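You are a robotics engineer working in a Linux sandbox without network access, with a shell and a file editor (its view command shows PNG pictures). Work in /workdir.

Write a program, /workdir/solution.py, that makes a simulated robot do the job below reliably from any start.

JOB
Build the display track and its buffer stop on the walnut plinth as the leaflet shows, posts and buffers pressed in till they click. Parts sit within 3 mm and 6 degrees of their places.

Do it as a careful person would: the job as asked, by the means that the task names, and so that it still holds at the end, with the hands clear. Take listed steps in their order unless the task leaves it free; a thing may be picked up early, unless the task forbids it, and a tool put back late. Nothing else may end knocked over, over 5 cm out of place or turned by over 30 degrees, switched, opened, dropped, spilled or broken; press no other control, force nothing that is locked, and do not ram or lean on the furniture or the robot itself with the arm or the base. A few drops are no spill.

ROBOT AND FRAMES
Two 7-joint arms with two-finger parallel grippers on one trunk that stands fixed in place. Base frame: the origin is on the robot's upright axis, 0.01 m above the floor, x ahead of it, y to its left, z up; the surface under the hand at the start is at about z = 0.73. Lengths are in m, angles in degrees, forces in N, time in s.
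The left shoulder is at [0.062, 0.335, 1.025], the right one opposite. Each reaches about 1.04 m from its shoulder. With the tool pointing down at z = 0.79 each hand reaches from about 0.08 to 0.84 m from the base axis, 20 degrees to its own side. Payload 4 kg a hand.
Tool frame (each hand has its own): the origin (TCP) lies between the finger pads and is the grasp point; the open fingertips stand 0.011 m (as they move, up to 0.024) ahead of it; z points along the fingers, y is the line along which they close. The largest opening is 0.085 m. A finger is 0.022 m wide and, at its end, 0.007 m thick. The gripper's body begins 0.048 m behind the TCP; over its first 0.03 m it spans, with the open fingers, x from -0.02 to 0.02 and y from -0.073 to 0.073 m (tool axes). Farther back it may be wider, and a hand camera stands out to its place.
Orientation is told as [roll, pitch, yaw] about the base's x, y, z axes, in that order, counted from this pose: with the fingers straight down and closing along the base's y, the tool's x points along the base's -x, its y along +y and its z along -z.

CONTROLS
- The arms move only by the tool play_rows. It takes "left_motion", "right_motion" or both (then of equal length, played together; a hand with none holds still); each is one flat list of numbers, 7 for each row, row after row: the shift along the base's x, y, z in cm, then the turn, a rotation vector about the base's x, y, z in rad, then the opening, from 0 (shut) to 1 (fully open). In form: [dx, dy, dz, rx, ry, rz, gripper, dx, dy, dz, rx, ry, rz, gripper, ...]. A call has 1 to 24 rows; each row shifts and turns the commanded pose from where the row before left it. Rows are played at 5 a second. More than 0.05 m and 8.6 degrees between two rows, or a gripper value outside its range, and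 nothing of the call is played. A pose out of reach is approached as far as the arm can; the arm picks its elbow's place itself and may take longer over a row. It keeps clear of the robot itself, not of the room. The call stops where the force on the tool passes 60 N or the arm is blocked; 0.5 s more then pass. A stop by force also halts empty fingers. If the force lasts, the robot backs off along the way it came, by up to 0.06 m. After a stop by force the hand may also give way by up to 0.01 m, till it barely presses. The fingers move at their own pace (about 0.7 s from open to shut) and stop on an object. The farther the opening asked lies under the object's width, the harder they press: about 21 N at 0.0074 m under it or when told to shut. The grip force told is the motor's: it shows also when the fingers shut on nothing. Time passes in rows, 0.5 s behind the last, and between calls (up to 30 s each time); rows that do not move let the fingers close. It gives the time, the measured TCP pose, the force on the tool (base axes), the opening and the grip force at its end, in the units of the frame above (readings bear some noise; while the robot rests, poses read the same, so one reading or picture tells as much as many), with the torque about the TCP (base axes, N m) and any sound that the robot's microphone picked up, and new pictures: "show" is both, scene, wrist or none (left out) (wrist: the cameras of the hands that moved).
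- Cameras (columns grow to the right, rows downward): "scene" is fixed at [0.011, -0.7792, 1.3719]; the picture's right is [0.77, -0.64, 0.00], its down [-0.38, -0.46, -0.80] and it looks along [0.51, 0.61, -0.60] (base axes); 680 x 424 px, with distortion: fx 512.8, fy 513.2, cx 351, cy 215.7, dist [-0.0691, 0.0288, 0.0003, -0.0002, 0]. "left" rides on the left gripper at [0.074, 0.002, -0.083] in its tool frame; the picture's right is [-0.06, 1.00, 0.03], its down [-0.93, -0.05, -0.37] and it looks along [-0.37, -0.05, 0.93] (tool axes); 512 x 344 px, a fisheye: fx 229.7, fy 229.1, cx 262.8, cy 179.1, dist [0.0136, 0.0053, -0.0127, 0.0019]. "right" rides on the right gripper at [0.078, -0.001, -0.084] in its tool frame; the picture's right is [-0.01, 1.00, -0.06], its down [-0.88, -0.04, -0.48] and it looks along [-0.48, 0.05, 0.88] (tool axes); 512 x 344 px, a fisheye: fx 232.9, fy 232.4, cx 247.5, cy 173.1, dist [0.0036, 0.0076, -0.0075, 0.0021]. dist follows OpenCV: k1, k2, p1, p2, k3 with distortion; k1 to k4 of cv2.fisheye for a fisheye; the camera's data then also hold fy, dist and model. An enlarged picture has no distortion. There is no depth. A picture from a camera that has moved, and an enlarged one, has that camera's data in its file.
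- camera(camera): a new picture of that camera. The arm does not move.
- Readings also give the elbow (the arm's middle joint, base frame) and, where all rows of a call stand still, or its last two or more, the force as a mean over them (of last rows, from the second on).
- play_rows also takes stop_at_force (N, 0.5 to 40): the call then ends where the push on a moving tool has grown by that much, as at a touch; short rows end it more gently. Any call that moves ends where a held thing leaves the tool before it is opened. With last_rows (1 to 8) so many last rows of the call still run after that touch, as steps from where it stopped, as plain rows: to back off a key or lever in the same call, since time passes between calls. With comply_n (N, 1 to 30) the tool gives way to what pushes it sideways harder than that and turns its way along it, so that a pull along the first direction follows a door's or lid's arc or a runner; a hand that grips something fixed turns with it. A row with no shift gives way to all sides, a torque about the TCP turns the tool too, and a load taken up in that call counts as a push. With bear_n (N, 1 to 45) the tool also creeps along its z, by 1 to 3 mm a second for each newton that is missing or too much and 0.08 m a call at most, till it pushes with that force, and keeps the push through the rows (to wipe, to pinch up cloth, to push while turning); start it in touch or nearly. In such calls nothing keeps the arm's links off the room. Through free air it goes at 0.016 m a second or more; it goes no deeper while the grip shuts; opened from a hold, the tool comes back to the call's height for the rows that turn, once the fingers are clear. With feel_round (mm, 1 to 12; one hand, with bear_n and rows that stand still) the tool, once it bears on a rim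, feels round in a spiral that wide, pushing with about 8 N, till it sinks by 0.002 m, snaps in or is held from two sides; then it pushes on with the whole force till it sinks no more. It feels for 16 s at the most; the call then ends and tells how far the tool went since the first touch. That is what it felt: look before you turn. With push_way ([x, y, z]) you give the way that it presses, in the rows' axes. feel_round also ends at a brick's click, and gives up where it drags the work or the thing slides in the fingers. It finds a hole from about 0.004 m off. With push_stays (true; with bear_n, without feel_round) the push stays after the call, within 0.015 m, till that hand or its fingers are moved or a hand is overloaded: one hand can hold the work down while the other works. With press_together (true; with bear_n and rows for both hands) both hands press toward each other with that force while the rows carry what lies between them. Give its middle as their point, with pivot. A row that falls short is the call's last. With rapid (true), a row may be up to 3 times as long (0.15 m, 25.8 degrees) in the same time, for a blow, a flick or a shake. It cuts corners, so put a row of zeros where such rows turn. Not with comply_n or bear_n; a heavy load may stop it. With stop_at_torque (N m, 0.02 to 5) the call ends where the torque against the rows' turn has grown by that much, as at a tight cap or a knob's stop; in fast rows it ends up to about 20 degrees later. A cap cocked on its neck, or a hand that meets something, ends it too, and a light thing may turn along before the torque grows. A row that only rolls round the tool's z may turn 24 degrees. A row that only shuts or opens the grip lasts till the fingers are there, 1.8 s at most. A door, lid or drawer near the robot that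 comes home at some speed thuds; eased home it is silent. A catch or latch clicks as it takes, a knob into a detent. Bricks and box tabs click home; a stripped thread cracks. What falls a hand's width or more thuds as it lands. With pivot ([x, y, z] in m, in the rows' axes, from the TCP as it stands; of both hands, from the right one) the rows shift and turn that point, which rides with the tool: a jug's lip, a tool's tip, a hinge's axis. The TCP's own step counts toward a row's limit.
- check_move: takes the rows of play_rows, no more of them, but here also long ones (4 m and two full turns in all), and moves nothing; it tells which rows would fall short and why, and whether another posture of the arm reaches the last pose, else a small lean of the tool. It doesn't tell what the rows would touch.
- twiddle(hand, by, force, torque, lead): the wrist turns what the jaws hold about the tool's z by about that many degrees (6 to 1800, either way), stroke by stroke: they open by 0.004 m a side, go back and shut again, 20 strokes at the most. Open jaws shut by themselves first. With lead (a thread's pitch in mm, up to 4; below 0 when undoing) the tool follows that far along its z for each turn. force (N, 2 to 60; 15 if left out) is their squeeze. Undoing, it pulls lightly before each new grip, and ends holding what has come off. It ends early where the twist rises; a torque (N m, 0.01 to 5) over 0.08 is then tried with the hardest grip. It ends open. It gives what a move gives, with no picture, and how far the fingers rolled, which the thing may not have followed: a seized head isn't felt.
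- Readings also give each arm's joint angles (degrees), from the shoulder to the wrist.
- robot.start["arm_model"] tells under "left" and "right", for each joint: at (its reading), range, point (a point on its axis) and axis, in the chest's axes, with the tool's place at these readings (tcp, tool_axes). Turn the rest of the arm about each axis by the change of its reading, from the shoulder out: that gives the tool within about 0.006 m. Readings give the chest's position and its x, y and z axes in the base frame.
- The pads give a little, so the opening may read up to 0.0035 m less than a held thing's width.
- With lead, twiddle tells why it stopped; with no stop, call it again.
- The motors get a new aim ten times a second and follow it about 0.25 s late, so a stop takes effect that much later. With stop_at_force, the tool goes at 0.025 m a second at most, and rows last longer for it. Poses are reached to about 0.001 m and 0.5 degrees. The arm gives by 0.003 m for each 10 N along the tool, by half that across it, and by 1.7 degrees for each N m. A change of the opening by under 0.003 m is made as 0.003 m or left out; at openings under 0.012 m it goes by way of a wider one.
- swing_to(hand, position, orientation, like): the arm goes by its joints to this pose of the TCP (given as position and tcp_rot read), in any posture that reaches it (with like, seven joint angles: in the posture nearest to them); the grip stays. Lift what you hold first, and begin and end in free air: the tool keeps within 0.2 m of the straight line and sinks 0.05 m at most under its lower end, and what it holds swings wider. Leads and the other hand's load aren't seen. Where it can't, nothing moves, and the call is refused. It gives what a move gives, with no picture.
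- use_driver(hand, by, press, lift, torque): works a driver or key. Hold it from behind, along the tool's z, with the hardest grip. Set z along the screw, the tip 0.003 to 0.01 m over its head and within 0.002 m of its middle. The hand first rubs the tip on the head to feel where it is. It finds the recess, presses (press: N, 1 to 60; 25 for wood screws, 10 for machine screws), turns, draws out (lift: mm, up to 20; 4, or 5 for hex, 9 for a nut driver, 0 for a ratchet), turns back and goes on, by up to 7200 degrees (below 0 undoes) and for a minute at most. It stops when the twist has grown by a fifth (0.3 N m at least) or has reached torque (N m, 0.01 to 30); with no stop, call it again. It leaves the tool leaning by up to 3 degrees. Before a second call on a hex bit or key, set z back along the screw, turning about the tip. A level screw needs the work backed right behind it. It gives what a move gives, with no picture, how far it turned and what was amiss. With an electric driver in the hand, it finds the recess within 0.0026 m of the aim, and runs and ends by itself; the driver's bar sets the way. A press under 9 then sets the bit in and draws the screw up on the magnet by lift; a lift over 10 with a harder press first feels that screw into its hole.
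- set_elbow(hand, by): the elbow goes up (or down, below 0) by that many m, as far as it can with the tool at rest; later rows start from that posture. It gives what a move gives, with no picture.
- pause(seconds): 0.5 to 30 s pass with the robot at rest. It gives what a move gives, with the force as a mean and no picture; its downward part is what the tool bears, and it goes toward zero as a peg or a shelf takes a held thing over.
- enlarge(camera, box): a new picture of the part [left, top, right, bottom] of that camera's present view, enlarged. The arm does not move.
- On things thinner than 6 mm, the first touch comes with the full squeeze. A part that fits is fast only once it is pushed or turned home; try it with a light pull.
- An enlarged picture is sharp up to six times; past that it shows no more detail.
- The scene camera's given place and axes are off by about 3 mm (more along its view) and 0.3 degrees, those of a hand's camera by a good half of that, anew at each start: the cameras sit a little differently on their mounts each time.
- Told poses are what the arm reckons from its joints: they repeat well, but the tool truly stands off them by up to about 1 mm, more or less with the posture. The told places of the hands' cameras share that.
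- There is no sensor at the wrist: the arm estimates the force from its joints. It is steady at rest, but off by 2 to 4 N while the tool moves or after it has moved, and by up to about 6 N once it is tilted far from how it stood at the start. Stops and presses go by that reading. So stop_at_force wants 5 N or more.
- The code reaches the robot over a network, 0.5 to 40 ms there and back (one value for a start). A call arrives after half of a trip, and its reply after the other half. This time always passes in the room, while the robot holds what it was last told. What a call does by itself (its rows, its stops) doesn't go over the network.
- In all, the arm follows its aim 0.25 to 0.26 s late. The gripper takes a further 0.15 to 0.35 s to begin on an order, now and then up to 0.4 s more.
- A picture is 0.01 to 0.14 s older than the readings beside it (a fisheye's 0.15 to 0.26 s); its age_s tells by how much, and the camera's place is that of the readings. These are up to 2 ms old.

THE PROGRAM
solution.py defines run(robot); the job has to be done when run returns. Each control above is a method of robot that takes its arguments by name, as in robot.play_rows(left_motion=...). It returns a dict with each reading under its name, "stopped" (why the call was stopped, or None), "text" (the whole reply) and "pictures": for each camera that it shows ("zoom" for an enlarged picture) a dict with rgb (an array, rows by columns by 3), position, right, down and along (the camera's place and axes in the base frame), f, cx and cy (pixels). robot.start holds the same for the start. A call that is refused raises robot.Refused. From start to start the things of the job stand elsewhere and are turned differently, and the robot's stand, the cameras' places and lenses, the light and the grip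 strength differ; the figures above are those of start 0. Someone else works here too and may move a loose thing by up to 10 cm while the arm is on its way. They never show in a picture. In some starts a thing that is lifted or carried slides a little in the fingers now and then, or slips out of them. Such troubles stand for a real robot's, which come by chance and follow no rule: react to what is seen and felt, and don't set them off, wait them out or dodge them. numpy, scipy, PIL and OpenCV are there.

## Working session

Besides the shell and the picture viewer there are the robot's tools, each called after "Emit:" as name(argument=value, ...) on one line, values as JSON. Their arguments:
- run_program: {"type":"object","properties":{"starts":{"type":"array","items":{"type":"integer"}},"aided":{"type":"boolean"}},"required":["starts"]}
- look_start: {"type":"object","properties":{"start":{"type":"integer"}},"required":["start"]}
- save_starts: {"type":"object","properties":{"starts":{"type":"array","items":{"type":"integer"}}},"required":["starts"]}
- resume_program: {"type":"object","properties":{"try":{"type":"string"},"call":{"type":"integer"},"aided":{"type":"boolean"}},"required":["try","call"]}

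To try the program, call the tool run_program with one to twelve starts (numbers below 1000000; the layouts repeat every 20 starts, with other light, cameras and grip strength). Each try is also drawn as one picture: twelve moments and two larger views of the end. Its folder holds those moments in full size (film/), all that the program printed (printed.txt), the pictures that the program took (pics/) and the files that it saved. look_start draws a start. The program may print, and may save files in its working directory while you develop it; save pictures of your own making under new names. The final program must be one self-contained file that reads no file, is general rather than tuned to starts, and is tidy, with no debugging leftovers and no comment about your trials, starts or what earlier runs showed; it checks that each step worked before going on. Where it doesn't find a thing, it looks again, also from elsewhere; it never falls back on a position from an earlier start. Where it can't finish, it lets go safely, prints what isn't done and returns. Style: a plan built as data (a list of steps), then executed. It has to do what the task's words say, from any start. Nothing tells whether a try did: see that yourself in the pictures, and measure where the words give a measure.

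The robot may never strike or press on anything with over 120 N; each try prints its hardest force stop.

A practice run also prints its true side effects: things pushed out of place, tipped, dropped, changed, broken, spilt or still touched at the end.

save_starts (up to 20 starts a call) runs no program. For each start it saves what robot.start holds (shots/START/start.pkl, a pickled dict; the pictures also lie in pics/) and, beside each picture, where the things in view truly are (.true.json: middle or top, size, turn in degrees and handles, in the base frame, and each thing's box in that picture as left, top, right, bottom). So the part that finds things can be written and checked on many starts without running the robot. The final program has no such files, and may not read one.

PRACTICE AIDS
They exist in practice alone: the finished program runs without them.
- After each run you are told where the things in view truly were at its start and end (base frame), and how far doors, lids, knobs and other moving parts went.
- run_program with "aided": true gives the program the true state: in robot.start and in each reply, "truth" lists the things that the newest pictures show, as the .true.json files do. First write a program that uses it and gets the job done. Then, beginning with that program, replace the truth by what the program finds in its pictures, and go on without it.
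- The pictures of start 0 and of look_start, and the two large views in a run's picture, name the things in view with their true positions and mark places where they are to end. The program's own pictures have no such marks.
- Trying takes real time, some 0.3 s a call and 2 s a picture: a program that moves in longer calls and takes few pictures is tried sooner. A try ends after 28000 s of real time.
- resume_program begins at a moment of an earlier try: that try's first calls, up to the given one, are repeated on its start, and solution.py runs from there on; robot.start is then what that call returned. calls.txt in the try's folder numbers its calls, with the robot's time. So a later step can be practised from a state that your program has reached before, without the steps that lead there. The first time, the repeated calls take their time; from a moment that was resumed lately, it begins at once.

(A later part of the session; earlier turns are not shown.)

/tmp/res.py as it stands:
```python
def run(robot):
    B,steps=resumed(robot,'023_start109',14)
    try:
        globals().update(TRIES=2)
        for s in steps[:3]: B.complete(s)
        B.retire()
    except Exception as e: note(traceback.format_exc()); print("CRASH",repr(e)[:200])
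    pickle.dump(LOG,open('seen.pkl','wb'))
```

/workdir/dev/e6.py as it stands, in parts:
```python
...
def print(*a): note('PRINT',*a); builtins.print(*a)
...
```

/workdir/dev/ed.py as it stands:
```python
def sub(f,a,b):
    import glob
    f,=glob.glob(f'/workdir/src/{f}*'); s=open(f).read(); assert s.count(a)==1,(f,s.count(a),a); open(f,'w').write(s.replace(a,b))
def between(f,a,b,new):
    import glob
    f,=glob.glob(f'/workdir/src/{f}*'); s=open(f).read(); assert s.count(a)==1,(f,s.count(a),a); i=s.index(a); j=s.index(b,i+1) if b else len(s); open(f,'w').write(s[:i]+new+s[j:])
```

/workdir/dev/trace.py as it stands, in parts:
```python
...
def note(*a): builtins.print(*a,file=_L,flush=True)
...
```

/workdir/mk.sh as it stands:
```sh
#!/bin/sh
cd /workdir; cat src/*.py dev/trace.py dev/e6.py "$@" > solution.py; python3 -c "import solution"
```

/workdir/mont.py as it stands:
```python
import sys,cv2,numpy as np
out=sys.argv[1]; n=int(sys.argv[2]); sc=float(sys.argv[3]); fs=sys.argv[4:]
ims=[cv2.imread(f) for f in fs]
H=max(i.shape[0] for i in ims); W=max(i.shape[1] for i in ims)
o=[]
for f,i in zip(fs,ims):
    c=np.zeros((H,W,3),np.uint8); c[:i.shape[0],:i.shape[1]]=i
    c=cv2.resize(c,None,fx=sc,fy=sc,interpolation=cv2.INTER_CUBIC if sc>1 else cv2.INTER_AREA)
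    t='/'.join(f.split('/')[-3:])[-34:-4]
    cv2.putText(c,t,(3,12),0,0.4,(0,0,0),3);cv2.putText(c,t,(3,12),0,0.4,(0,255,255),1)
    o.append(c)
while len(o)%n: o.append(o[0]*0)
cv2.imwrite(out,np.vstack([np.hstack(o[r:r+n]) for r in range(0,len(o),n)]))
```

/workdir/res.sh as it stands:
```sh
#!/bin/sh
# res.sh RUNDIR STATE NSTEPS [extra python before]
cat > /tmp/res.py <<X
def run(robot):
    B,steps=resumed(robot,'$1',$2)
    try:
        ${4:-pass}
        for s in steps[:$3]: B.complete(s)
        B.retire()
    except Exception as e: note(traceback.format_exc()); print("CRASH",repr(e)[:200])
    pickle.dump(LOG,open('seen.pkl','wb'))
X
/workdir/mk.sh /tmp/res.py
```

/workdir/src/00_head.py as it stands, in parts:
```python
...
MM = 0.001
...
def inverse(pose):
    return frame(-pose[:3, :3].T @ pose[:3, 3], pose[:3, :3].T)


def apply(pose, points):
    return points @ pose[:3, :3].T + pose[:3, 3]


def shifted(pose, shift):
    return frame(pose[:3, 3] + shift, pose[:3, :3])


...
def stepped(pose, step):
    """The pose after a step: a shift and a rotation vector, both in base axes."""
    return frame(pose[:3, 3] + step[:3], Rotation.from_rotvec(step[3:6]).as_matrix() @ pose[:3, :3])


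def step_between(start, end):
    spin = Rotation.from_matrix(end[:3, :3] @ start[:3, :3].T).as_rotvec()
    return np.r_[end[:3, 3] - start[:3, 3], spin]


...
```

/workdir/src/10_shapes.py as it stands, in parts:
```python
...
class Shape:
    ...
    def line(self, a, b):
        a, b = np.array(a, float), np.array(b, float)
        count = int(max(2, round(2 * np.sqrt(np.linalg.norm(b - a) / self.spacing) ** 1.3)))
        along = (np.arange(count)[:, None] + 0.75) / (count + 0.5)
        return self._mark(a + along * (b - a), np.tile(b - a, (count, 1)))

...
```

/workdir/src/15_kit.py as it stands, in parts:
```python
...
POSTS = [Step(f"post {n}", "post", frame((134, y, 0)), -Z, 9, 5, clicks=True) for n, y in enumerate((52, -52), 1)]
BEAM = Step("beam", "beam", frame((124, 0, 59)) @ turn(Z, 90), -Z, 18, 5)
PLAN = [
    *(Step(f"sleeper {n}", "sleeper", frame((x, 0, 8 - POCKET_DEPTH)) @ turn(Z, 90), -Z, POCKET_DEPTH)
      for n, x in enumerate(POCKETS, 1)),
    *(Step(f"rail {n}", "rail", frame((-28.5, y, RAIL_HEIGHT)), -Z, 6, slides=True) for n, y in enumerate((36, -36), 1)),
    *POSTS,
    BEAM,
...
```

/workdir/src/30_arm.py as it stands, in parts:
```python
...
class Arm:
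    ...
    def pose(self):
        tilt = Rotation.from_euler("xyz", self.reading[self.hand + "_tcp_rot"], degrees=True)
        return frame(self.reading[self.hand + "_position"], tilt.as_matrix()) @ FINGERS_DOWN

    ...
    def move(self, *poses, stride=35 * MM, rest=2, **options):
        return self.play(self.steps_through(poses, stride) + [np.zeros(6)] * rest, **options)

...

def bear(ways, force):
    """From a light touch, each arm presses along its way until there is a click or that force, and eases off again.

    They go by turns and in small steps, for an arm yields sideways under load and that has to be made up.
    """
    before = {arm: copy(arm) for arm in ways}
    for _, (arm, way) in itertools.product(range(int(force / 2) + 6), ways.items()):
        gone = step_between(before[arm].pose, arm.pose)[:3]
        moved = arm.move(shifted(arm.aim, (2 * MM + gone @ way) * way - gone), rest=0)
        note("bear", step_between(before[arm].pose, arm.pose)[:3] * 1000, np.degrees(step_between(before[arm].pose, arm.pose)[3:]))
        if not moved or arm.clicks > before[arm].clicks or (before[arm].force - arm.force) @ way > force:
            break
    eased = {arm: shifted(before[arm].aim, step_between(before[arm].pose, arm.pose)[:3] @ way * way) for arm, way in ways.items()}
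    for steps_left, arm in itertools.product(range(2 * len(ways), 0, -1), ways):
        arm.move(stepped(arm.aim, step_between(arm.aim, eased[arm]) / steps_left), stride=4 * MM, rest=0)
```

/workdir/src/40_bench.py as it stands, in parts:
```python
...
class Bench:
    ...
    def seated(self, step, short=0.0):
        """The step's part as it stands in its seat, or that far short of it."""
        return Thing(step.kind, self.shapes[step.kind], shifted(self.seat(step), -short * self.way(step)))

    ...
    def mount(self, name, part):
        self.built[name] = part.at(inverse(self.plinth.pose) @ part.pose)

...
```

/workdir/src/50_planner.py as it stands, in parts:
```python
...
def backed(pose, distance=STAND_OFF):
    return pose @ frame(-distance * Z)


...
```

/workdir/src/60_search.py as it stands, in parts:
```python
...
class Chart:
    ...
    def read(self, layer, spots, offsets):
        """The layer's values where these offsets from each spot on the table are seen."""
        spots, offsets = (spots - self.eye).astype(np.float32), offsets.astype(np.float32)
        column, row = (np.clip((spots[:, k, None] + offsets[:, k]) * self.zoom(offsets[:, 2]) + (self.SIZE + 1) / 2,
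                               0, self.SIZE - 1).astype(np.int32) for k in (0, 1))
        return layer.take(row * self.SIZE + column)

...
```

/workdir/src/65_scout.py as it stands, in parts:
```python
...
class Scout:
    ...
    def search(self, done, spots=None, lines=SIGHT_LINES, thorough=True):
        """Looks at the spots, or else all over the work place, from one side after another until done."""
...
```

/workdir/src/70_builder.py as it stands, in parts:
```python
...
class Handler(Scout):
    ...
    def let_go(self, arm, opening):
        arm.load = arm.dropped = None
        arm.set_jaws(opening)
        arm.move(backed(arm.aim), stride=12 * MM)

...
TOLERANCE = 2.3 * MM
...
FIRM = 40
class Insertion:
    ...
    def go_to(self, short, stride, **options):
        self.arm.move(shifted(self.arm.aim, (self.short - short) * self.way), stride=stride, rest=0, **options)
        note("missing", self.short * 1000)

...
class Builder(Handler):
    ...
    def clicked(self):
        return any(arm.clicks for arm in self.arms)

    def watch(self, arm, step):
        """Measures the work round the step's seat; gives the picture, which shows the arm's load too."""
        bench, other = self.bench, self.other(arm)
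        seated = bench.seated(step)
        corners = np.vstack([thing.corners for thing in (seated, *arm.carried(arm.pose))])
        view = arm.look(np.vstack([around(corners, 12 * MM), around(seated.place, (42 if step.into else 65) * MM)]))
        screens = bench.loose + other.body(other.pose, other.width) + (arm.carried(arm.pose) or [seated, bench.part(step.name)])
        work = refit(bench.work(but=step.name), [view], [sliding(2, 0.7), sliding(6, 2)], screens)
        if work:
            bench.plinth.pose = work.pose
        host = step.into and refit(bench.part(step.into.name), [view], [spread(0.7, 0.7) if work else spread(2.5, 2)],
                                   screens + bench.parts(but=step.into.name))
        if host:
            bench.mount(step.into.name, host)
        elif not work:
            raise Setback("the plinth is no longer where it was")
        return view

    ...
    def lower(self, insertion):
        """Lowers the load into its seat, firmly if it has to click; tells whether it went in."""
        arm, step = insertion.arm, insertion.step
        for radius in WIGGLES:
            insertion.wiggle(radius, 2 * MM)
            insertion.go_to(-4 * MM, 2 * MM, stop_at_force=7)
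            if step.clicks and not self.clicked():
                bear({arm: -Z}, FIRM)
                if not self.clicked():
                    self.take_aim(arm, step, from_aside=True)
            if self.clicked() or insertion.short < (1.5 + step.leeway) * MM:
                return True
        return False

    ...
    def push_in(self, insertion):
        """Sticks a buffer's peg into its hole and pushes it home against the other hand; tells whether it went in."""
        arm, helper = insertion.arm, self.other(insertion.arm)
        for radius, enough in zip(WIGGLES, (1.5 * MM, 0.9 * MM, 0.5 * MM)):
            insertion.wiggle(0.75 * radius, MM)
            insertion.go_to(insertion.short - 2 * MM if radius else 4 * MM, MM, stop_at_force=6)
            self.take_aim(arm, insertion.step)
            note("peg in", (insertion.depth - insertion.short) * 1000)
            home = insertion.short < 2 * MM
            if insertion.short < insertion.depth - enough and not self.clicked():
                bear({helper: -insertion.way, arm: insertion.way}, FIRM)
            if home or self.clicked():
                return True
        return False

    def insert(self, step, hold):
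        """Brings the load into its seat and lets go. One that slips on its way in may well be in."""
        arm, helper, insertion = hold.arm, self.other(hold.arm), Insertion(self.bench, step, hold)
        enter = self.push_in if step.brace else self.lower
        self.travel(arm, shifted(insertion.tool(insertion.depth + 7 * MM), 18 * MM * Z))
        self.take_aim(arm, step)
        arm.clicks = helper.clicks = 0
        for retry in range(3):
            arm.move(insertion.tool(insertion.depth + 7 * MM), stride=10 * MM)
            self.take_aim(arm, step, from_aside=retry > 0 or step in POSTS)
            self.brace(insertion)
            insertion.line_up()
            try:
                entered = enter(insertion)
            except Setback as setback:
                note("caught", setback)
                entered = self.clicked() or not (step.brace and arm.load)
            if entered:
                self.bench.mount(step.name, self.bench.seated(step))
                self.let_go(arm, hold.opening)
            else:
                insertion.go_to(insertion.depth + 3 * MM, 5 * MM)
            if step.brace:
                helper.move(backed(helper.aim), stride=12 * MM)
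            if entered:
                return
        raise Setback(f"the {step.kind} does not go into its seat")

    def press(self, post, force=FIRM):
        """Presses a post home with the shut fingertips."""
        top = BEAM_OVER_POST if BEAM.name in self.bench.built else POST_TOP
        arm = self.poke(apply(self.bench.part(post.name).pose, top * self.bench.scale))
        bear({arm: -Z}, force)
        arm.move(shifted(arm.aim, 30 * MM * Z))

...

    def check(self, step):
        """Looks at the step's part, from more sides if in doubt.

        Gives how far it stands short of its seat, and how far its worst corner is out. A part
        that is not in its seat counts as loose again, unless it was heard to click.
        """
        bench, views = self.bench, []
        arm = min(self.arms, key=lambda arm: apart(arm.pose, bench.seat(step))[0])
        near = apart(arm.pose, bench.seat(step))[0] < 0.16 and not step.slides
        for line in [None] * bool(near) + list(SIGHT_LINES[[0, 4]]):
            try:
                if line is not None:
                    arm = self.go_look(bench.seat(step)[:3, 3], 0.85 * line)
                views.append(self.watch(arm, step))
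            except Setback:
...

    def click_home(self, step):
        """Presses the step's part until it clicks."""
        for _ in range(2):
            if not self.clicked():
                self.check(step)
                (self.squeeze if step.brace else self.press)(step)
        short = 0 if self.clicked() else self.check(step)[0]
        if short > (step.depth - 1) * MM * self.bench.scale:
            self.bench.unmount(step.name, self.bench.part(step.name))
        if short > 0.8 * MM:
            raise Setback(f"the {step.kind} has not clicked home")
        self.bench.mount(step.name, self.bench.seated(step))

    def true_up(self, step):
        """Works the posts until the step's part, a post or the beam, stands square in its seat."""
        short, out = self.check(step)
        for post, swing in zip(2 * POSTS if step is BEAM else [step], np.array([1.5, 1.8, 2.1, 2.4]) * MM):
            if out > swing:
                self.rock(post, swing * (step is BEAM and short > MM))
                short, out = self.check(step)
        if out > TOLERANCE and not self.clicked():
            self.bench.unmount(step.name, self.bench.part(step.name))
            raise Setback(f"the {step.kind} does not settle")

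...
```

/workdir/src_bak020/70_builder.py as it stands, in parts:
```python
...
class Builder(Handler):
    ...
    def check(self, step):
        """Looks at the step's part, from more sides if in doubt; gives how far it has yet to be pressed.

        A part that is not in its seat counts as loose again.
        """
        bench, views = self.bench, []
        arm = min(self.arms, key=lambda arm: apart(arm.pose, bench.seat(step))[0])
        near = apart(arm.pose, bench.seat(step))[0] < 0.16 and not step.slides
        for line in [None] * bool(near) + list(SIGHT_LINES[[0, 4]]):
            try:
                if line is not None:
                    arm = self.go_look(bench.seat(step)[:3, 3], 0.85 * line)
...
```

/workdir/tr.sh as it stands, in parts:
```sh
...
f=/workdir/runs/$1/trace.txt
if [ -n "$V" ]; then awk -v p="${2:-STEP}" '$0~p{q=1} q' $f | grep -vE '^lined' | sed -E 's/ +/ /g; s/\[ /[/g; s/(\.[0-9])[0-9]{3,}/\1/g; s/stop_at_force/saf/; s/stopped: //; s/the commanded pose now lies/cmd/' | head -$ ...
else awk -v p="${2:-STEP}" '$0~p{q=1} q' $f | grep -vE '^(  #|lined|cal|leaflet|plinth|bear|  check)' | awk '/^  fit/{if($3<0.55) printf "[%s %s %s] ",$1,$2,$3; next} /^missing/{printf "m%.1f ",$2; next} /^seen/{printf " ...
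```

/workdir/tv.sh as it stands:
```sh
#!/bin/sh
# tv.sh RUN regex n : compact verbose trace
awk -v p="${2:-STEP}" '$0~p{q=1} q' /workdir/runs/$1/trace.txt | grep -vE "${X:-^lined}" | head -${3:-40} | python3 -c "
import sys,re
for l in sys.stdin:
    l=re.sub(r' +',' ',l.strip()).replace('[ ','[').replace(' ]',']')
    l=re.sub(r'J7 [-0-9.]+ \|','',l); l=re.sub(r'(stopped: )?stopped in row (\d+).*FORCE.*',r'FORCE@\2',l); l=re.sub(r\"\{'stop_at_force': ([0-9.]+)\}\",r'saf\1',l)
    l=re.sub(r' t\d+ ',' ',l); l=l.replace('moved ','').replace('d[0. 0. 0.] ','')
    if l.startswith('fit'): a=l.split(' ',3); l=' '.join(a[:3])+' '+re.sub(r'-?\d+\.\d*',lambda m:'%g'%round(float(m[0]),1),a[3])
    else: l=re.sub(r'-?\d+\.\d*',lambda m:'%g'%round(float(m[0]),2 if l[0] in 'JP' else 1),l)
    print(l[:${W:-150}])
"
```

```bash
cd /workdir && X='^bear' ./tv.sh 029_start109 "STEP buffer 1" 50 | sed -n '12,50p'; X='^bear' ./tv.sh 029_start109 "PLAN buffer at .414" 50 | sed -n '28,47p'
```

```text
#404 l n6 d[0 0 45] -> [362.4 -317.7 810.7] F[-3.1 0.6 0.4] w19.5 g53.7 
check: left hand would fall short: row 3, 16, 17, 18, 19, 20, 21, 22 (row 3: joint 4 at its end (1 is at the shoulder); short by 0 m and 0 degrees; an
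check: left hand would fall short: row 3, 4 (row 3: joint 4 at its end (1 is at the shoulder); short by 0 m and 0 degrees; another posture of the arm 
check: left hand would fall short: row 16, 17, 18, 19, 20, 21, 22, 23, 24 (row 16: joint 3, 7 at its end (1 is at the shoulder); short by 0 m and 8 de
#409 l n24 d[46.5 77.5 90] -> [408.2 -239.2 900.2] F[-1.9 0 2.1] w19.5 g54 
#410 l n20 d[164.5 53.1 -49.8] -> [572.4 -186.2 850.6] F[-2.9 -1.4 0.9] w19.5 g53.6 
fit2 work 0.62 [0.1 0.4 0.4] [-0.4 0.3 0.1]
fit3 work 0.61 [0.1 0.4 0.4] [-0.4 0.3 0.1]
fit4 beam 0.81 [0 0.1 0.1] [-0 -0 -0.1]
fit5 buffer 0.69 [0.4 1 0.3] [0.4 0 -0.4]
#412 l n4 d[-0.5 0.1 -17.4] -> [571 -186.2 833.4] F[-0.5 0.9 0.1] w19.5 g53.5 
fit6 work 0.58 [0.5 -0.2 0.8] [-0.3 0.2 0.1]
fit7 work 0.58 [0.5 -0.2 0.8] [-0.3 0.2 0.1]
fit8 beam 0.76 [-0 0.1 0.1] [-0.2 0 -0.1]
fit9 buffer 0.69 [0.4 -0.7 0.5] [0.1 -0 -0.6]
#414 r n4 -> [320.1 -499.7 978.9] F[1.1 0.5 0.2] w0 g40.9 
#416 r n24 d[207 178.3 -125.2] -> [527.6 -322.6 854.4] F[2.6 -0.1 0.6] w0 g40.9 
#417 r n6 d[34.5 29.7 -20.9] -> [561.2 -292.5 833.2] F[2.1 -0.9 0.3] w0 g40.7 
#418 r n5 d[5.5 16.4 -10] -> [566.6 -276.5 822.7] F[1.3 -1.6 -0.3] w0 g41.1 
#419 r n5 d[0.4 8.7 0.1] saf8 -> [567.1 -268.5 822.8] F[1.6 -2.6 -0.8] w0 g40.7 
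#420 l n2 d[1.9 -3.2 -0.2] -> [573.3 -189.7 832.9] F[-0.8 1.2 0.8] w19.5 g53.6 
lined 13.2 [0.2 12.9 -0.4 -0.3 -2.7 3]
#421 l n2 d[-0.4 -1.7 0.3] -> [573.3 -191.8 832.6] F[-1.7 -0.6 0.7] w19.5 g53.4 
lined 11.2 [0.1 10.8 -0.7 1.4 -0.9 2.6]
#422 l n7 d[0.2 -6.8 0.1] saf6 -> [573.1 -195.1 833] F[-1 1 0.9] w19.5 g52.9  FORCE@7
missing 7.5
#423 l n2 -> [573.1 -195.1 832.9] F[-0.8 0.6 0.8] w19.5 g54 
fit10 work 0.63 [0.1 0.1 0.7] [-0.1 0.3 -0.1]
fit11 beam 0.89 [0 0 0.2] [0.2 -0.1 -0.1]
fit12 buffer 0.73 [0.3 0.1 0.3] [-0.1 -0 0]
peg in 1.2
#425 l n24 d[0 -1 0] -> [572.8 -196.1 833.5] F[-2.5 2.3 1.9] w19.5 g54 
#426 l n2 d[0 -2 0] saf6 -> [573.1 -196.5 833.5] F[-2.4 4 1.4] w19.5 g53.8 
missing 6.6
#427 l n2 -> [573.1 -196.5 833.5] F[-2.3 4 1.3] w19.5 g53.6 
fit13 work 0.67 [-0.8 -0.3 0.9] [0 0.2 0.1]
fit14 beam 0.89 [-0.1 -0.1 0.3] [0.1 -0.1 0.1]
fit15 buffer 0.76 [-0.8 -0.1 0] [0.1 0 0.3]
peg in 2.3
fit34 buffer 0.54 [-0.2 0.1 -0.2] [-0 -0 0]
fit35 buffer 0.54 [-0.1 0.1 -0.2] [-0.1 0 0]
#514 r n7 -> [320.7 -499.9 977.8] F[0.2 -0.4 -0.1] w0 g43.4 
#516 r n24 d[186.9 197.7 -134.9] -> [507.6 -303 843] F[1.1 -0.2 -0.3] w0 g43 
#517 r n3 d[7.8 8.2 -5.6] -> [515.6 -294.5 837] F[1.8 -0.4 -0.8] w0 g43.3 
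#518 r n5 d[-0.5 15.8 -12.3] -> [515.4 -278.6 825.1] F[0.8 -0.9 0.5] w0 g42.7 
#519 r n4 d[-0.7 7.8 -0.1] saf8 -> [514.1 -270.5 825.3] F[1.8 0.3 0.4] w0 g42.9 
#520 l n2 d[0.5 -3.9 2] -> [512.3 -191.2 835] F[-1.2 1.1 -0.4] w19.5 g53.8 
lined 13.2 [-0.7 13.7 -0.1 2.3 1 1.1]
#521 l n2 d[0.4 -2.6 0.1] -> [513.2 -194.1 834.9] F[-2.7 0.7 0.3] w19.5 g53.7 
lined 11.2 [0.2 10.8 -0.1 0.6 1 1.1]
#522 l n7 d[0.2 -6.8 -0] saf6 -> [513.5 -197.4 835.6] F[-3.4 2.4 -0.3] w19.5 g53.2  FORCE@7
missing 7.4
#523 l n2 -> [513.5 -197.4 835.6] F[-3.3 2.4 -0.6] w19.5 g54 
fit36 work 0.71 [-0.2 0 0.5] [-0.2 -0.1 0.1]
fit37 beam 0.00 [0 0 0] [0 0 0]
fit38 buffer 0.53 [0.1 0.3 0.3] [-0.1 -0 -0.1]
fit39 buffer 0.53 [0.1 0.5 0.5] [-0.1 -0 -0.1]
fit40 buffer 0.53 [0.1 0.6 0.5] [-0.1 -0 -0.1]
peg in 1.5
```

```bash
cd /workdir && d=runs/029_start109; python3 mont.py /tmp/m.png 2 1 $d/f009.jpg $d/f010.jpg $d/f033.jpg $d/f036.jpg
```

```text
(no output)
```

View /tmp/m.png

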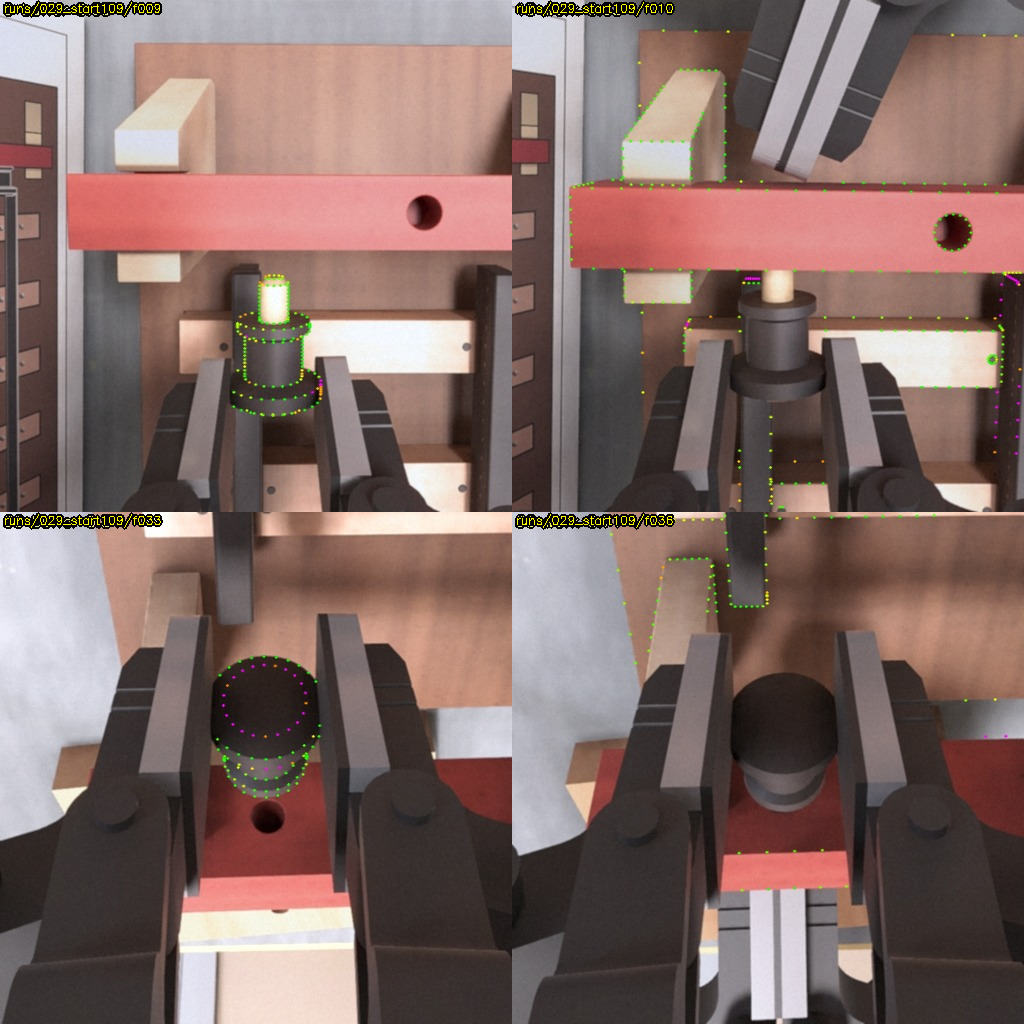

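```bash
cd /workdir && python3 - <<'E'
exec(open('dev/ed.py').read())
sub('70','from_aside=retry > 0 or step in POSTS','from_aside=retry > 0 or step.clicks')
sub('70','(1.5 * MM, 0.9 * MM, 0.5 * MM)','(2.3 * MM, 1.3 * MM, 0.5 * MM)')
E
cat > br.sh <<'E'
#!/bin/sh
# br.sh RUN [from] : outline with presses summarised
awk -v p="${2:-STEP}" '$0~p{q=1} q' /workdir/runs/$1/trace.txt | python3 -c "
import sys,re
last=None;out=''
for l in sys.stdin:
    l=re.sub(r' +',' ',l.strip()).replace('[ ','[').replace(' ]',']')
    if l.startswith('bear'): last=l.split(']')[0]+']'; continue
    if l.startswith('#'):
        if 'heard' in l: out+=' <'+l.split('heard: ')[1][:12]+' '+re.search(r'F\[.*?\]',l)[0]+'>'
        continue
    if last: out+=' '+last; last=None
    if l.startswith(('lined','check','missing','cal','leaflet','plinth','J ')): continue
    if l.startswith('fit'):
        a=l.split()
        if float(a[2])<${T:-.45}: out+=' [%s %s %s]'%tuple(a[:3])
        continue
    if l.startswith('seen'): l='('+l[l.index('short'):]+')'
    l=re.sub(r'(\d\d)\.\d*',r'\1',l); l=re.sub(r'(\.\d)\d+',r'\1',l); l=re.sub(r' cpu \d+| missing \{\}','',l)
    out+=('\n' if l.startswith('STEP') else ' | ')+l
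print('\n'.join(x[:${W:-900}] for x in out.split('\n')))
"
E
chmod +x br.sh; ./res.sh 023_start110 18 2 "globals().update(TRIES=2)"
```

```text
(no output)
```

Emit:
resume_program(try="023_start110", call=582)

```text
start 110: the program ran to its end; ended at 1048 s after 135 calls; force stops 0; side effects: none; picture: runs/030_start110/film.png
truly, at the start (base frame, m): walnut track plinth middle [0.597, 0.127, 0.758], turned 102.0 degrees; oak sleeper middle [0.495, 0.456, 0.756], turned -103.0 degrees; oak sleeper middle [0.535, -0.285, 0.756], turned 176.0 degrees; oak sleeper middle [0.474, 0.4, 0.756], turned -78.0 degrees; oak sleeper middle [0.759, 0.37, 0.756], turned -100.0 degrees; oak sleeper middle [0.603, 0.378, 0.756], turned -79.0 degrees; oak sleeper middle [0.459, 0.341, 0.756], turned -99.0 degrees; black rail middle [0.453, 0.041, 0.763], turned -85.0 degrees; black rail middle [0.49, 0.044, 0.763], turned -85.0 degrees; red stop beam middle [0.636, 0.477, 0.755], turned -46.0 degrees; brass stop lantern middle [0.566, -0.093, 0.766], turned 125.0 degrees; buffer stop post middle [0.638, -0.18, 0.791], turned 83.0 degrees; buffer stop post middle [0.691, -0.187, 0.791], turned 83.0 degrees; black buffer middle [0.594, -0.177, 0.756], turned -17.0 degrees; black buffer middle [0.775, -0.303, 0.756], turned 96.0 degrees; grooved rail holder middle [0.472, 0.043, 0.754], turned -85.0 degrees
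truly, at the end (base frame, m): walnut track plinth middle [0.598, 0.128, 0.758], turned 102.0 degrees; oak sleeper middle [0.608, 0.08, 0.771], turned 102.0 degrees; oak sleeper middle [0.626, -0.003, 0.771], turned 102.0 degrees; oak sleeper middle [0.617, 0.038, 0.771], turned -78.0 degrees; oak sleeper middle [0.581, 0.203, 0.771], turned 102.0 degrees; oak sleeper middle [0.59, 0.162, 0.771], turned 102.0 degrees; oak sleeper middle [0.599, 0.12, 0.771], turned 102.0 degrees; black rail middle [0.569, 0.094, 0.781], turned -78.0 degrees; black rail middle [0.637, 0.108, 0.781], turned -78.0 degrees; red stop beam middle [0.573, 0.243, 0.825], turned 12.0 degrees; brass stop lantern middle [0.573, 0.242, 0.844], turned 47.0 degrees; buffer stop post middle [0.522, 0.242, 0.796], turned 102.0 degrees; buffer stop post middle [0.62, 0.263, 0.796], turned 102.0 degrees; black buffer middle [0.604, 0.238, 0.824], turned -1.0 degrees; black buffer middle [0.548, 0.226, 0.824], turned -35.0 degrees; black pin cap middle [0.426, 0.567, 0.756], turned -119.0 degrees
```

```bash
cd /workdir && ./br.sh 030_start110; ./res.sh 023_start112 15 2 "globals().update(TRIES=2)"
```

```text
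STEP buffer 2 call 582 state 0 missing {'buffer': 1} | FOUND state 1 | PLAN none ['[596 -180 755] [-2.5 -79 -61]'] | FOUND state 2 | PLAN buffer at [578 -156 755] up [0.9 0. 0.1] right lean 19 c20 -> right lean 30 c39 [fit1 buffer 0.42] [fit2 buffer 0.42] [fit5 beam 0.00] [fit10 beam 0.00] [fit16 beam 0.00] | peg in 3.4 <snap F[4.3 -21.9 -1.4]> bear [0.2 0.3 -0.4] [fit20 work 0.41] [fit21 work 0.39] | (short 0.4 off 2.0)
STEP lantern call 694 state 3 | PLAN lantern at [567 -93 766] up [-0. 0. 1.] left lean 0 c3 -> left lean 0 c0 [fit25 work 0.32] [fit26 work 0.33] [fit29 work 0.38] [fit30 work 0.38] [fit33 work 0.39] [fit34 work 0.39] | (short 0.0 off 0.8)
```

Emit:
resume_program(try="023_start112", call=468)

```text
start 112: the program ran to its end; ended at 907 s after 171 calls; force stops 0; side effects: none; picture: runs/031_start112/film.png
truly, at the start (base frame, m): walnut track plinth middle [0.528, -0.056, 0.755], turned -98.0 degrees; oak sleeper middle [0.5, 0.198, 0.753], turned -11.0 degrees; oak sleeper middle [0.522, 0.467, 0.753], turned -1.0 degrees; oak sleeper middle [0.444, 0.353, 0.753], turned -118.0 degrees; oak sleeper middle [0.424, -0.353, 0.753], turned 104.0 degrees; oak sleeper middle [0.443, 0.444, 0.753], turned -153.0 degrees; oak sleeper middle [0.716, 0.396, 0.753], turned -42.0 degrees; black rail middle [0.391, 0.01, 0.76], turned -92.0 degrees; black rail middle [0.427, 0.009, 0.76], turned -92.0 degrees; red stop beam middle [0.744, 0.279, 0.752], turned -37.0 degrees; brass stop lantern middle [0.443, -0.294, 0.763], turned 99.0 degrees; buffer stop post middle [0.556, -0.282, 0.788], turned 85.0 degrees; buffer stop post middle [0.609, -0.286, 0.788], turned 85.0 degrees; black buffer middle [0.716, -0.324, 0.753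], turned -63.0 degrees; black buffer middle [0.652, -0.297, 0.753], turned -72.0 degrees; buffer parts holder middle [0.58, -0.311, 0.753], turned -95.0 degrees
truly, at the end (base frame, m): walnut track plinth middle [0.524, -0.063, 0.755], turned -100.0 degrees; oak sleeper middle [0.547, 0.068, 0.767], turned -100.0 degrees; oak sleeper middle [0.525, -0.056, 0.767], turned -100.0 degrees; oak sleeper middle [0.511, -0.138, 0.767], turned -100.0 degrees; oak sleeper middle [0.533, -0.014, 0.767], turned 80.0 degrees; oak sleeper middle [0.54, 0.027, 0.767], turned -100.0 degrees; oak sleeper middle [0.518, -0.097, 0.767], turned -100.0 degrees; black rail middle [0.562, -0.041, 0.778], turned -100.0 degrees; black rail middle [0.495, -0.029, 0.778], turned -100.0 degrees; red stop beam middle [0.504, -0.179, 0.822], turned 170.0 degrees; brass stop lantern middle [0.505, -0.179, 0.842], turned 41.0 degrees; buffer stop post middle [0.551, -0.197, 0.792], turned -100.0 degrees; buffer stop post middle [0.452, -0.18, 0.792], turned -100.0 degrees; black buffer middle [0.534, -0.174, 0.821], turned 168.0 degrees; black buffer middle [0.478, -0.164, 0.823], turned -10.0 degrees; black pin cap middle [0.427, 0.532, 0.753], turned -107.0 degrees
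```

```bash
cd /workdir && ./br.sh 031_start112
```

```text
STEP buffer 2 call 468 state 0 missing {'buffer': 1} | FOUND state 1 | PLAN none ['[650 -301 752] [0.2 -79 -119]'] | FOUND state 2 | PLAN buffer at [668 -289 753] up [0.9 -0. 0.1] right lean 11 c21 -> right lean 11 c11 STOP [427 138 758] [0. -78 0.] | FOUND state 3 | PLAN buffer at [422 138 752] up [0.9 0. 0.1] left lean 11 c7 -> left lean 0 c10 [fit6 beam 0.00] [fit13 beam 0.00] | peg in 1.4 [fit17 beam 0.00] | peg in 1.9 <snap F[3.4 26.1 -1.1]> bear [-0.6 -5.8 -0.5] bear [0.4 0.2 -0.5] | (short 1.4 off 2.2)
STEP lantern call 615 state 4 | PLAN lantern at [442 -294 763] up [0. 0. 1.] right lean 0 c0 -> right lean 0 c0 [fit25 work 0.36] [fit26 work 0.36] [fit29 work 0.43] [fit30 work 0.44] [fit33 work 0.41] [fit34 work 0.42] | (short 0.0 off 0.7)
```

```bash
cd /workdir && grep "^seen beam" runs/023_start11[02]/trace.txt runs/03[01]*/trace.txt | cut -c1-170; X='^lined|check' ./tv.sh 031_start112 "PLAN buffer at .422" 120 | sed -n '14,96p' | cut -c1-125
```

```text
runs/023_start110/trace.txt:seen beam [-0.21 -0.22 -0.22] [ 0.03 -0.01  0.04] short -0.2 off 0.3
runs/023_start110/trace.txt:seen beam [-0.28 -0.02  0.33] [-0.2   0.05 -0.18] short 0.3 off 0.4
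runs/023_start112/trace.txt:seen beam [0.36 0.21 1.84] [-0.02  2.   -0.03] short 1.8 off 2.3
runs/023_start112/trace.txt:seen beam [-0.27  0.17  0.14] [-0.44 -0.08 -0.  ] short 0.1 off 0.4
runs/023_start112/trace.txt:seen beam [ 0.04  0.03 -0.01] [-0.14 -0.03  0.12] short -0.0 off 0.2
runs/030_start110/trace.txt:seen beam [-0.1   1.68  0.44] [-0.7   0.2  -0.19] short 0.4 off 2.0
runs/031_start112/trace.txt:seen beam [0.78 0.37 1.36] [ 0.03  1.7  -0.14] short 1.4 off 2.2
#541 l n4 d[0 1.1 -17.6] -> [489 -134.3 838.9] F[0.8 -1 0.5] w18.8 g36.7 
fit8 work 0.75 [-0.3 -0.1 0.2] [-0 0 0]
fit9 beam 0.90 [0 -0.2 -0.1] [0 0 0.1]
#544 r n24 d[76.7 140.2 -31] -> [397.9 -360.7 952.9] F[-1.8 -1.7 -1.5] w33.2 g0 
#545 r n18 d[51.1 93.4 -20.7] -> [448.4 -267.3 932.1] F[-1.7 -2.3 -2.2] w33.2 g0 
#546 r n6 -> [448.4 -267.4 932.1] F[-1.7 -2.4 -2.2] w84.8 g0 
fit10 work 0.69 [-0.5 -1 -0.4] [-0.1 0 0.1]
fit11 buffer 0.64 [0.1 0.2 0.6] [-0.1 0 0]
#548 r n7 -> [448.4 -267.4 932.2] F[-1.7 -2.5 -2.2] w0 g29.2 
#550 r n15 d[25.3 33.8 -98.8] -> [473.2 -234.2 833.1] F[-2.1 -0.7 -4.2] w0 g29.6 
#551 r n4 d[2.5 17.1 -10] -> [476 -216.4 823.5] F[-1.9 -1.4 -3.2] w0 g28.9 
#552 r n4 d[1.2 7.4 -0.1] saf8 -> [476.9 -208.6 823.1] F[-1.9 -1.1 -4.4] w0 g28.8 
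#553 l n2 d[-1.6 -4 -0.1] -> [487 -137.7 838.6] F[0.6 0.4 -0.8] w18.8 g36 
#554 l n2 d[0.1 -2.6 0.1] -> [486.8 -140.6 839.3] F[0.3 0 -0.4] w18.8 g35.7 
#555 l n7 d[-0.9 -6.2 0] saf6 -> [487.4 -144.5 839.6] F[1 4.1 -0.7] w18.8 g35.5 
missing 6.4
#556 l n2 -> [487.4 -144.5 839.6] F[0.9 4.1 -0.4] w18.8 g35.8 
fit12 work 0.67 [0 -0.9 0.2] [-0.1 0.1 0.1]
fit13 beam 0.00 [0 0 0] [0 0 0]
fit14 buffer 0.62 [-0.1 -0.2 -0.2] [-0.1 0 -0.1]
fit15 buffer 0.62 [-0.1 -0.3 -0.4] [-0 0 -0.2]
peg in 1.5
#558 l n24 d[-0.1 -1 0] -> [486.6 -145.4 839] F[0 4.8 0.7] w18.8 g35.9 
#559 l n2 d[-0.3 -2 0] saf6 -> [487.1 -145.9 839] F[-0.1 7.1 0.8] w18.8 g35.4 
missing 5.6
#560 l n2 -> [487.1 -145.9 839] F[-0.1 7.3 0.9] w18.8 g35.7 
fit16 work 0.66 [0.1 -0.7 0.2] [-0.1 0 0.1]
fit17 beam 0.00 [0 0 0] [0 0 0]
fit18 buffer 0.61 [0.3 0 -0.1] [-0.1 0 -0.2]
fit19 buffer 0.61 [0.3 -0 -0.2] [-0.1 0 -0.2]
peg in 1.9
#562 r n1 d[0.3 2 -0] -> [477.3 -210.3 823.4] F[-3.9 -7.2 -2.1] w0 g26.1 
bear [0.4 -1.7 0.3] [-0.2 0 -0.1]
#563 l n1 d[-0.3 -2 0] -> [487.7 -145.9 838.9] F[-1.5 9.8 1.5] w18.8 g35.3 
bear [0.6 0 -0.1] [0.1 0.1 0]
#564 r n1 d[-0.3 2.1 -0.3] -> [477.5 -210.2 823.5] F[-3 -8.7 -2.3] w0 g25.6 
bear [0.6 -1.6 0.4] [-0.4 0 -0.5]
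#565 l n1 d[-0.9 -1.9 0.1] -> [487.7 -147.1 838.9] F[-0.2 10.8 0.7] w18.8 g35.3 
bear [0.6 -1.2 -0.1] [0.3 -0 0.1]
#566 r n1 d[-0.5 2.1 -0.4] -> [477.4 -210 823.5] F[-2.3 -11.6 -2.4] w0 g26.1 
bear [0.5 -1.4 0.4] [-0.4 -0 -0.7]
#567 l n1 d[-1 -1.9 0.1] -> [487.5 -147.1 839] F[0.9 12.3 0.7] w18.8 g35.7 
bear [0.4 -1.2 0] [0.4 -0.1 0.2]
#568 r n1 d[-0.4 2.1 -0.4] -> [477.5 -209.8 823.4] F[-4.1 -15.6 0.3] w0 g26.3 
bear [0.6 -1.2 0.3] [-0.4 -0.1 -0.7]
#569 l n1 d[-0.8 -1.9 0] -> [487.5 -147 839] F[0.5 15.2 1.2] w18.8 g36.2 
bear [0.4 -1.1 0] [0.6 0 0.3]
#570 r n1 d[-0.5 2.1 -0.3] -> [477.5 -209.7 823.4] F[-3.4 -18.2 0.6] w0 g25.9 
bear [0.6 -1.1 0.3] [-0.5 -0.1 -0.8]
#571 l n1 d[-0.8 -1.9 0] -> [487.4 -147.1 839] F[0.5 18.1 3.2] w18.8 g35.5 
bear [0.3 -1.2 0] [0.7 0 0.4]
#572 r n1 d[-0.5 2.1 -0.3] -> [477.4 -209.6 823.4] F[-4.6 -21.3 1.2] w0 g26.6 
bear [0.5 -1 0.3] [-0.6 -0.1 -0.8]
#573 l n1 d[-0.7 -1.9 0] -> [487.1 -148.1 839.2] F[0.2 20.6 3.3] w18.8 g35.8 
bear [0 -2.2 0.2] [0.9 -0 0.4]
#574 r n1 d[-0.3 2.1 -0.3] -> [477.4 -209.5 823.4] F[-4.4 -24.6 3.4] w0 g26.1 
bear [0.5 -0.9 0.3] [-0.5 -0.2 -1.1]
#575 l n1 d[-0.6 -1.9 -0.2] -> [487 -148.4 838.7] F[1.3 21.8 2.6] w18.8 g35.9 
bear [-0.1 -2.5 -0.3] [1 -0 0.6]
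#576 r n1 d[-0.3 2.1 -0.3] -> [477.3 -209.3 823.4] F[-5.7 -27.7 4.3] w0 g26 
bear [0.4 -0.7 0.3] [-0.6 -0.2 -1.1]
#577 l n1 d[-0.5 -1.9 0.3] -> [487.3 -148.8 837.7] F[1.1 24.6 1.4] w18.8 g35.4 
bear [0.2 -2.9 -1.3] [1.3 0 0.6]
#578 r n1 d[-0.2 2 -0.3] -> [477.2 -209 823.5] F[-5.3 -30.4 4.9] w0 g26.4 
bear [0.3 -0.4 0.4] [-0.7 -0.2 -1.4]
#579 l n1 d[-0.9 -1.9 1.3] -> [487.1 -148.8 837.6] F[1.9 25.6 0.3] w18.8 g35.6 
bear [0 -2.9 -1.4] [1.4 -0.1 0.7]
#580 r n1 d[-0.1 2 -0.4] -> [477.1 -208.8 823.5] F[-6.3 -32.6 6.9] w0 g25.8 
bear [0.2 -0.2 0.4] [-0.6 -0.3 -1.3]
#581 l n1 d[-0.7 -1.9 1.4] -> [487.1 -149 837.7] F[1.8 27.6 -1.5] w18.8 g35.8 
bear [0 -3.1 -1.3] [1.8 -0 0.8]
#582 r n1 d[0.1 2 -0.4] -> [477.4 -208.1 823.2] F[-6.4 -34.7 7.3] w0 g25.5 
bear [0.5 0.5 0.1] [-0.7 -0.3 -1.4]
#583 l n1 d[-0.7 -1.9 1.3] -> [486.5 -151.7 838.5] F[3.4 26.1 -1.1] w18.8 g35  heard: snap
bear [-0.6 -5.8 -0.5] [1.9 -0 1]
#584 r n2 d[0.7 -5.5 0.9] -> [477.5 -206.7 823.3] F[-4.2 -24.9 3.2] w0 g25.3 
#585 l n2 d[1.8 3.8 -1.1] -> [486.5 -151.7 838.5] F[2.2 21.8 -0.7] w18.8 g35.8 
#586 r n2 d[0.7 -5.5 0.9] -> [477.4 -207.3 823.3] F[-2.8 -17.5 2.3] w0 g25.7 
#587 l n2 d[1.8 3.8 -1.1] -> [486.5 -151.8 838.5] F[2.8 15.4 -1.6] w18.8 g35.5 
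#588 r n2 d[0.7 -5.5 0.9] -> [477 -208.7 823.4] F[-3.1 -11.2 -0.5] w0 g25.7 
#589 l n2 d[1.8 3.8 -1.1] -> [486.3 -152.9 838.4] F[1.5 9.7 -0.6] w18.8 g35.9 
#590 r n2 d[0.7 -5.5 0.9] -> [476.9 -210.1 823.9] F[-2.9 -6 -3.4] w0 g26 
#591 l n2 d[1.8 3.8 -1.1] -> [486.2 -154.2 838.9] F[2.4 3.5 -1.8] w18.8 g35.9 
```

```bash
cd /workdir && python3 - <<'E'
exec(open('dev/ed.py').read())
between('30','def bear(ways',None,'''def bear(ways, force, point):
    """From a light touch, each arm presses along its way until there is a click or that force, and eases off again.

    An arm yields sideways under load, so they go by turns and in small steps, and keep the point on its line.
    """
    before = {arm: copy(arm) for arm in ways}

    def gone(arm):
        return apply(arm.pose @ inverse(before[arm].pose), point) - point

    for _, (arm, way) in itertools.product(range(int(force / 2) + 6), ways.items()):
        moved = arm.move(shifted(arm.aim, (2 * MM + gone(arm) @ way) * way - gone(arm)), rest=0)
        note("bear", gone(arm) * 1000, np.degrees(step_between(before[arm].pose, arm.pose)[3:]))
        if not moved or arm.clicks > before[arm].clicks or (before[arm].force - arm.force) @ way > force:
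            break
    eased = {arm: shifted(before[arm].aim, gone(arm) @ way * way) for arm, way in ways.items()}
    for steps_left, arm in itertools.product(range(2 * len(ways), 0, -1), ways):
        arm.move(stepped(arm.aim, step_between(arm.aim, eased[arm]) / steps_left), stride=4 * MM, rest=0)


''')
sub('70','bear({arm: -Z}, FIRM)','bear({arm: -Z}, FIRM, arm.pose[:3, 3])')
sub('70','bear({arm: -Z}, force)','bear({arm: -Z}, force, arm.pose[:3, 3])')
sub('70','arm: insertion.way}, FIRM)','arm: insertion.way}, FIRM, self.bench.seated(insertion.step).place)')
sub('70','''            if entered:
                self.bench.mount(step.name, self.bench.seated(step))
                self.let_go(arm, hold.opening)
            else:
                insertion.go_to(insertion.depth + 3 * MM, 5 * MM)
            if step.brace:
                helper.move(backed(helper.aim), stride=12 * MM)
            if entered:
                return
''','''            if step.brace:
                aside = shifted(helper.aim, 15 * MM * insertion.way)
                helper.move(aside, backed(aside), stride=8 * MM, rest=0)
            if entered:
                self.bench.mount(step.name, self.bench.seated(step))
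                return self.let_go(arm, hold.opening)
            insertion.go_to(insertion.depth + 3 * MM, 5 * MM)
''')
s=open('src/70_builder.py').read()
i=s.index('    def check(self, step)'); j=s.index('    def click_home')
blk=s[i:j].replace('self.clicked()','clicked').replace('bench, views = self.bench, []','bench, views, clicked = self.bench, [], step.clicks and self.clicked()')
s=s[:i]+blk+s[j:]
s=s.replace('if out > TOLERANCE and not self.clicked():','if out > TOLERANCE and step is BEAM:')
open('src/70_builder.py','w').write(s)
E
sed -n '/def click_home/,/def complete/p' src/70_builder.py
```

```text
    def click_home(self, step):
        """Presses the step's part until it clicks."""
        for _ in range(2):
            if not self.clicked():
                self.check(step)
                (self.squeeze if step.brace else self.press)(step)
        short = 0 if self.clicked() else self.check(step)[0]
        if short > (step.depth - 1) * MM * self.bench.scale:
            self.bench.unmount(step.name, self.bench.part(step.name))
        if short > 0.8 * MM:
            raise Setback(f"the {step.kind} has not clicked home")
        self.bench.mount(step.name, self.bench.seated(step))

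    def true_up(self, step):
        """Works the posts until the step's part, a post or the beam, stands square in its seat."""
        short, out = self.check(step)
        for post, swing in zip(2 * POSTS if step is BEAM else [step], np.array([1.5, 1.8, 2.1, 2.4]) * MM):
            if out > swing:
                self.rock(post, swing * (step is BEAM and short > MM))
                short, out = self.check(step)
        if out > TOLERANCE and step is BEAM:
            self.bench.unmount(step.name, self.bench.part(step.name))
            raise Setback(f"the {step.kind} does not settle")

    def attempt(self, step):
        if step.name not in self.bench.built:
            self.insert(step, self.fetch(step.kind, self.bench.seat(step), self.helpers(step)))
        if step.clicks:
            self.click_home(step)
        if step.strains:
            self.press(step.strains, force=32)
        if step.leeway:
            self.true_up(step.into or step)
        else:
            self.check(step)

    def complete(self, step):
```

```bash
cd /workdir && python3 - <<'E'
exec(open('dev/ed.py').read())
sub('70','''    def watch(self''','''    def is_fast(self, step):
        """Whether the step's part has just clicked home or holds others, so that it is not to be taken out again."""
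        return step.clicks and self.clicked() or any(later.into is step and later.name in self.bench.built for later in PLAN)

    def watch(self''')
sub('70','''        if clicked:
            return 0, 0
''','''        if self.is_fast(step):
            return 0, 0
''')
sub('70','that is not in its seat counts as loose again, unless it was heard to click.','that is not in its seat counts as loose again.')
sub('70','if out > TOLERANCE and step is BEAM:','if out > TOLERANCE and not self.is_fast(step):')
E
./mk.sh; cat dev/ok.py
```

```text
# summary of a run from its trace: python3 dev/ok.py 023
import sys,glob,re
for d in sorted(glob.glob(f'/workdir/runs/{sys.argv[1]}_*')):
    t=open(d+'/trace.txt').read()
    calls=re.findall(r'#(\d+) t(\d+)',t)[-1]
    print(d.split('/')[-1],'calls',calls,'cpu',re.findall(r'cpu (\d+)',t)[-1:], 'snaps',t.count('snap'),'thud',t.count('thud'),'noroute',t.count('NO ROUTE'),'supp',t.count('suppressed'),'none',t.count('PLAN none'),'meet',t.count('MEET'),'stop',t.count('STOP'))
```

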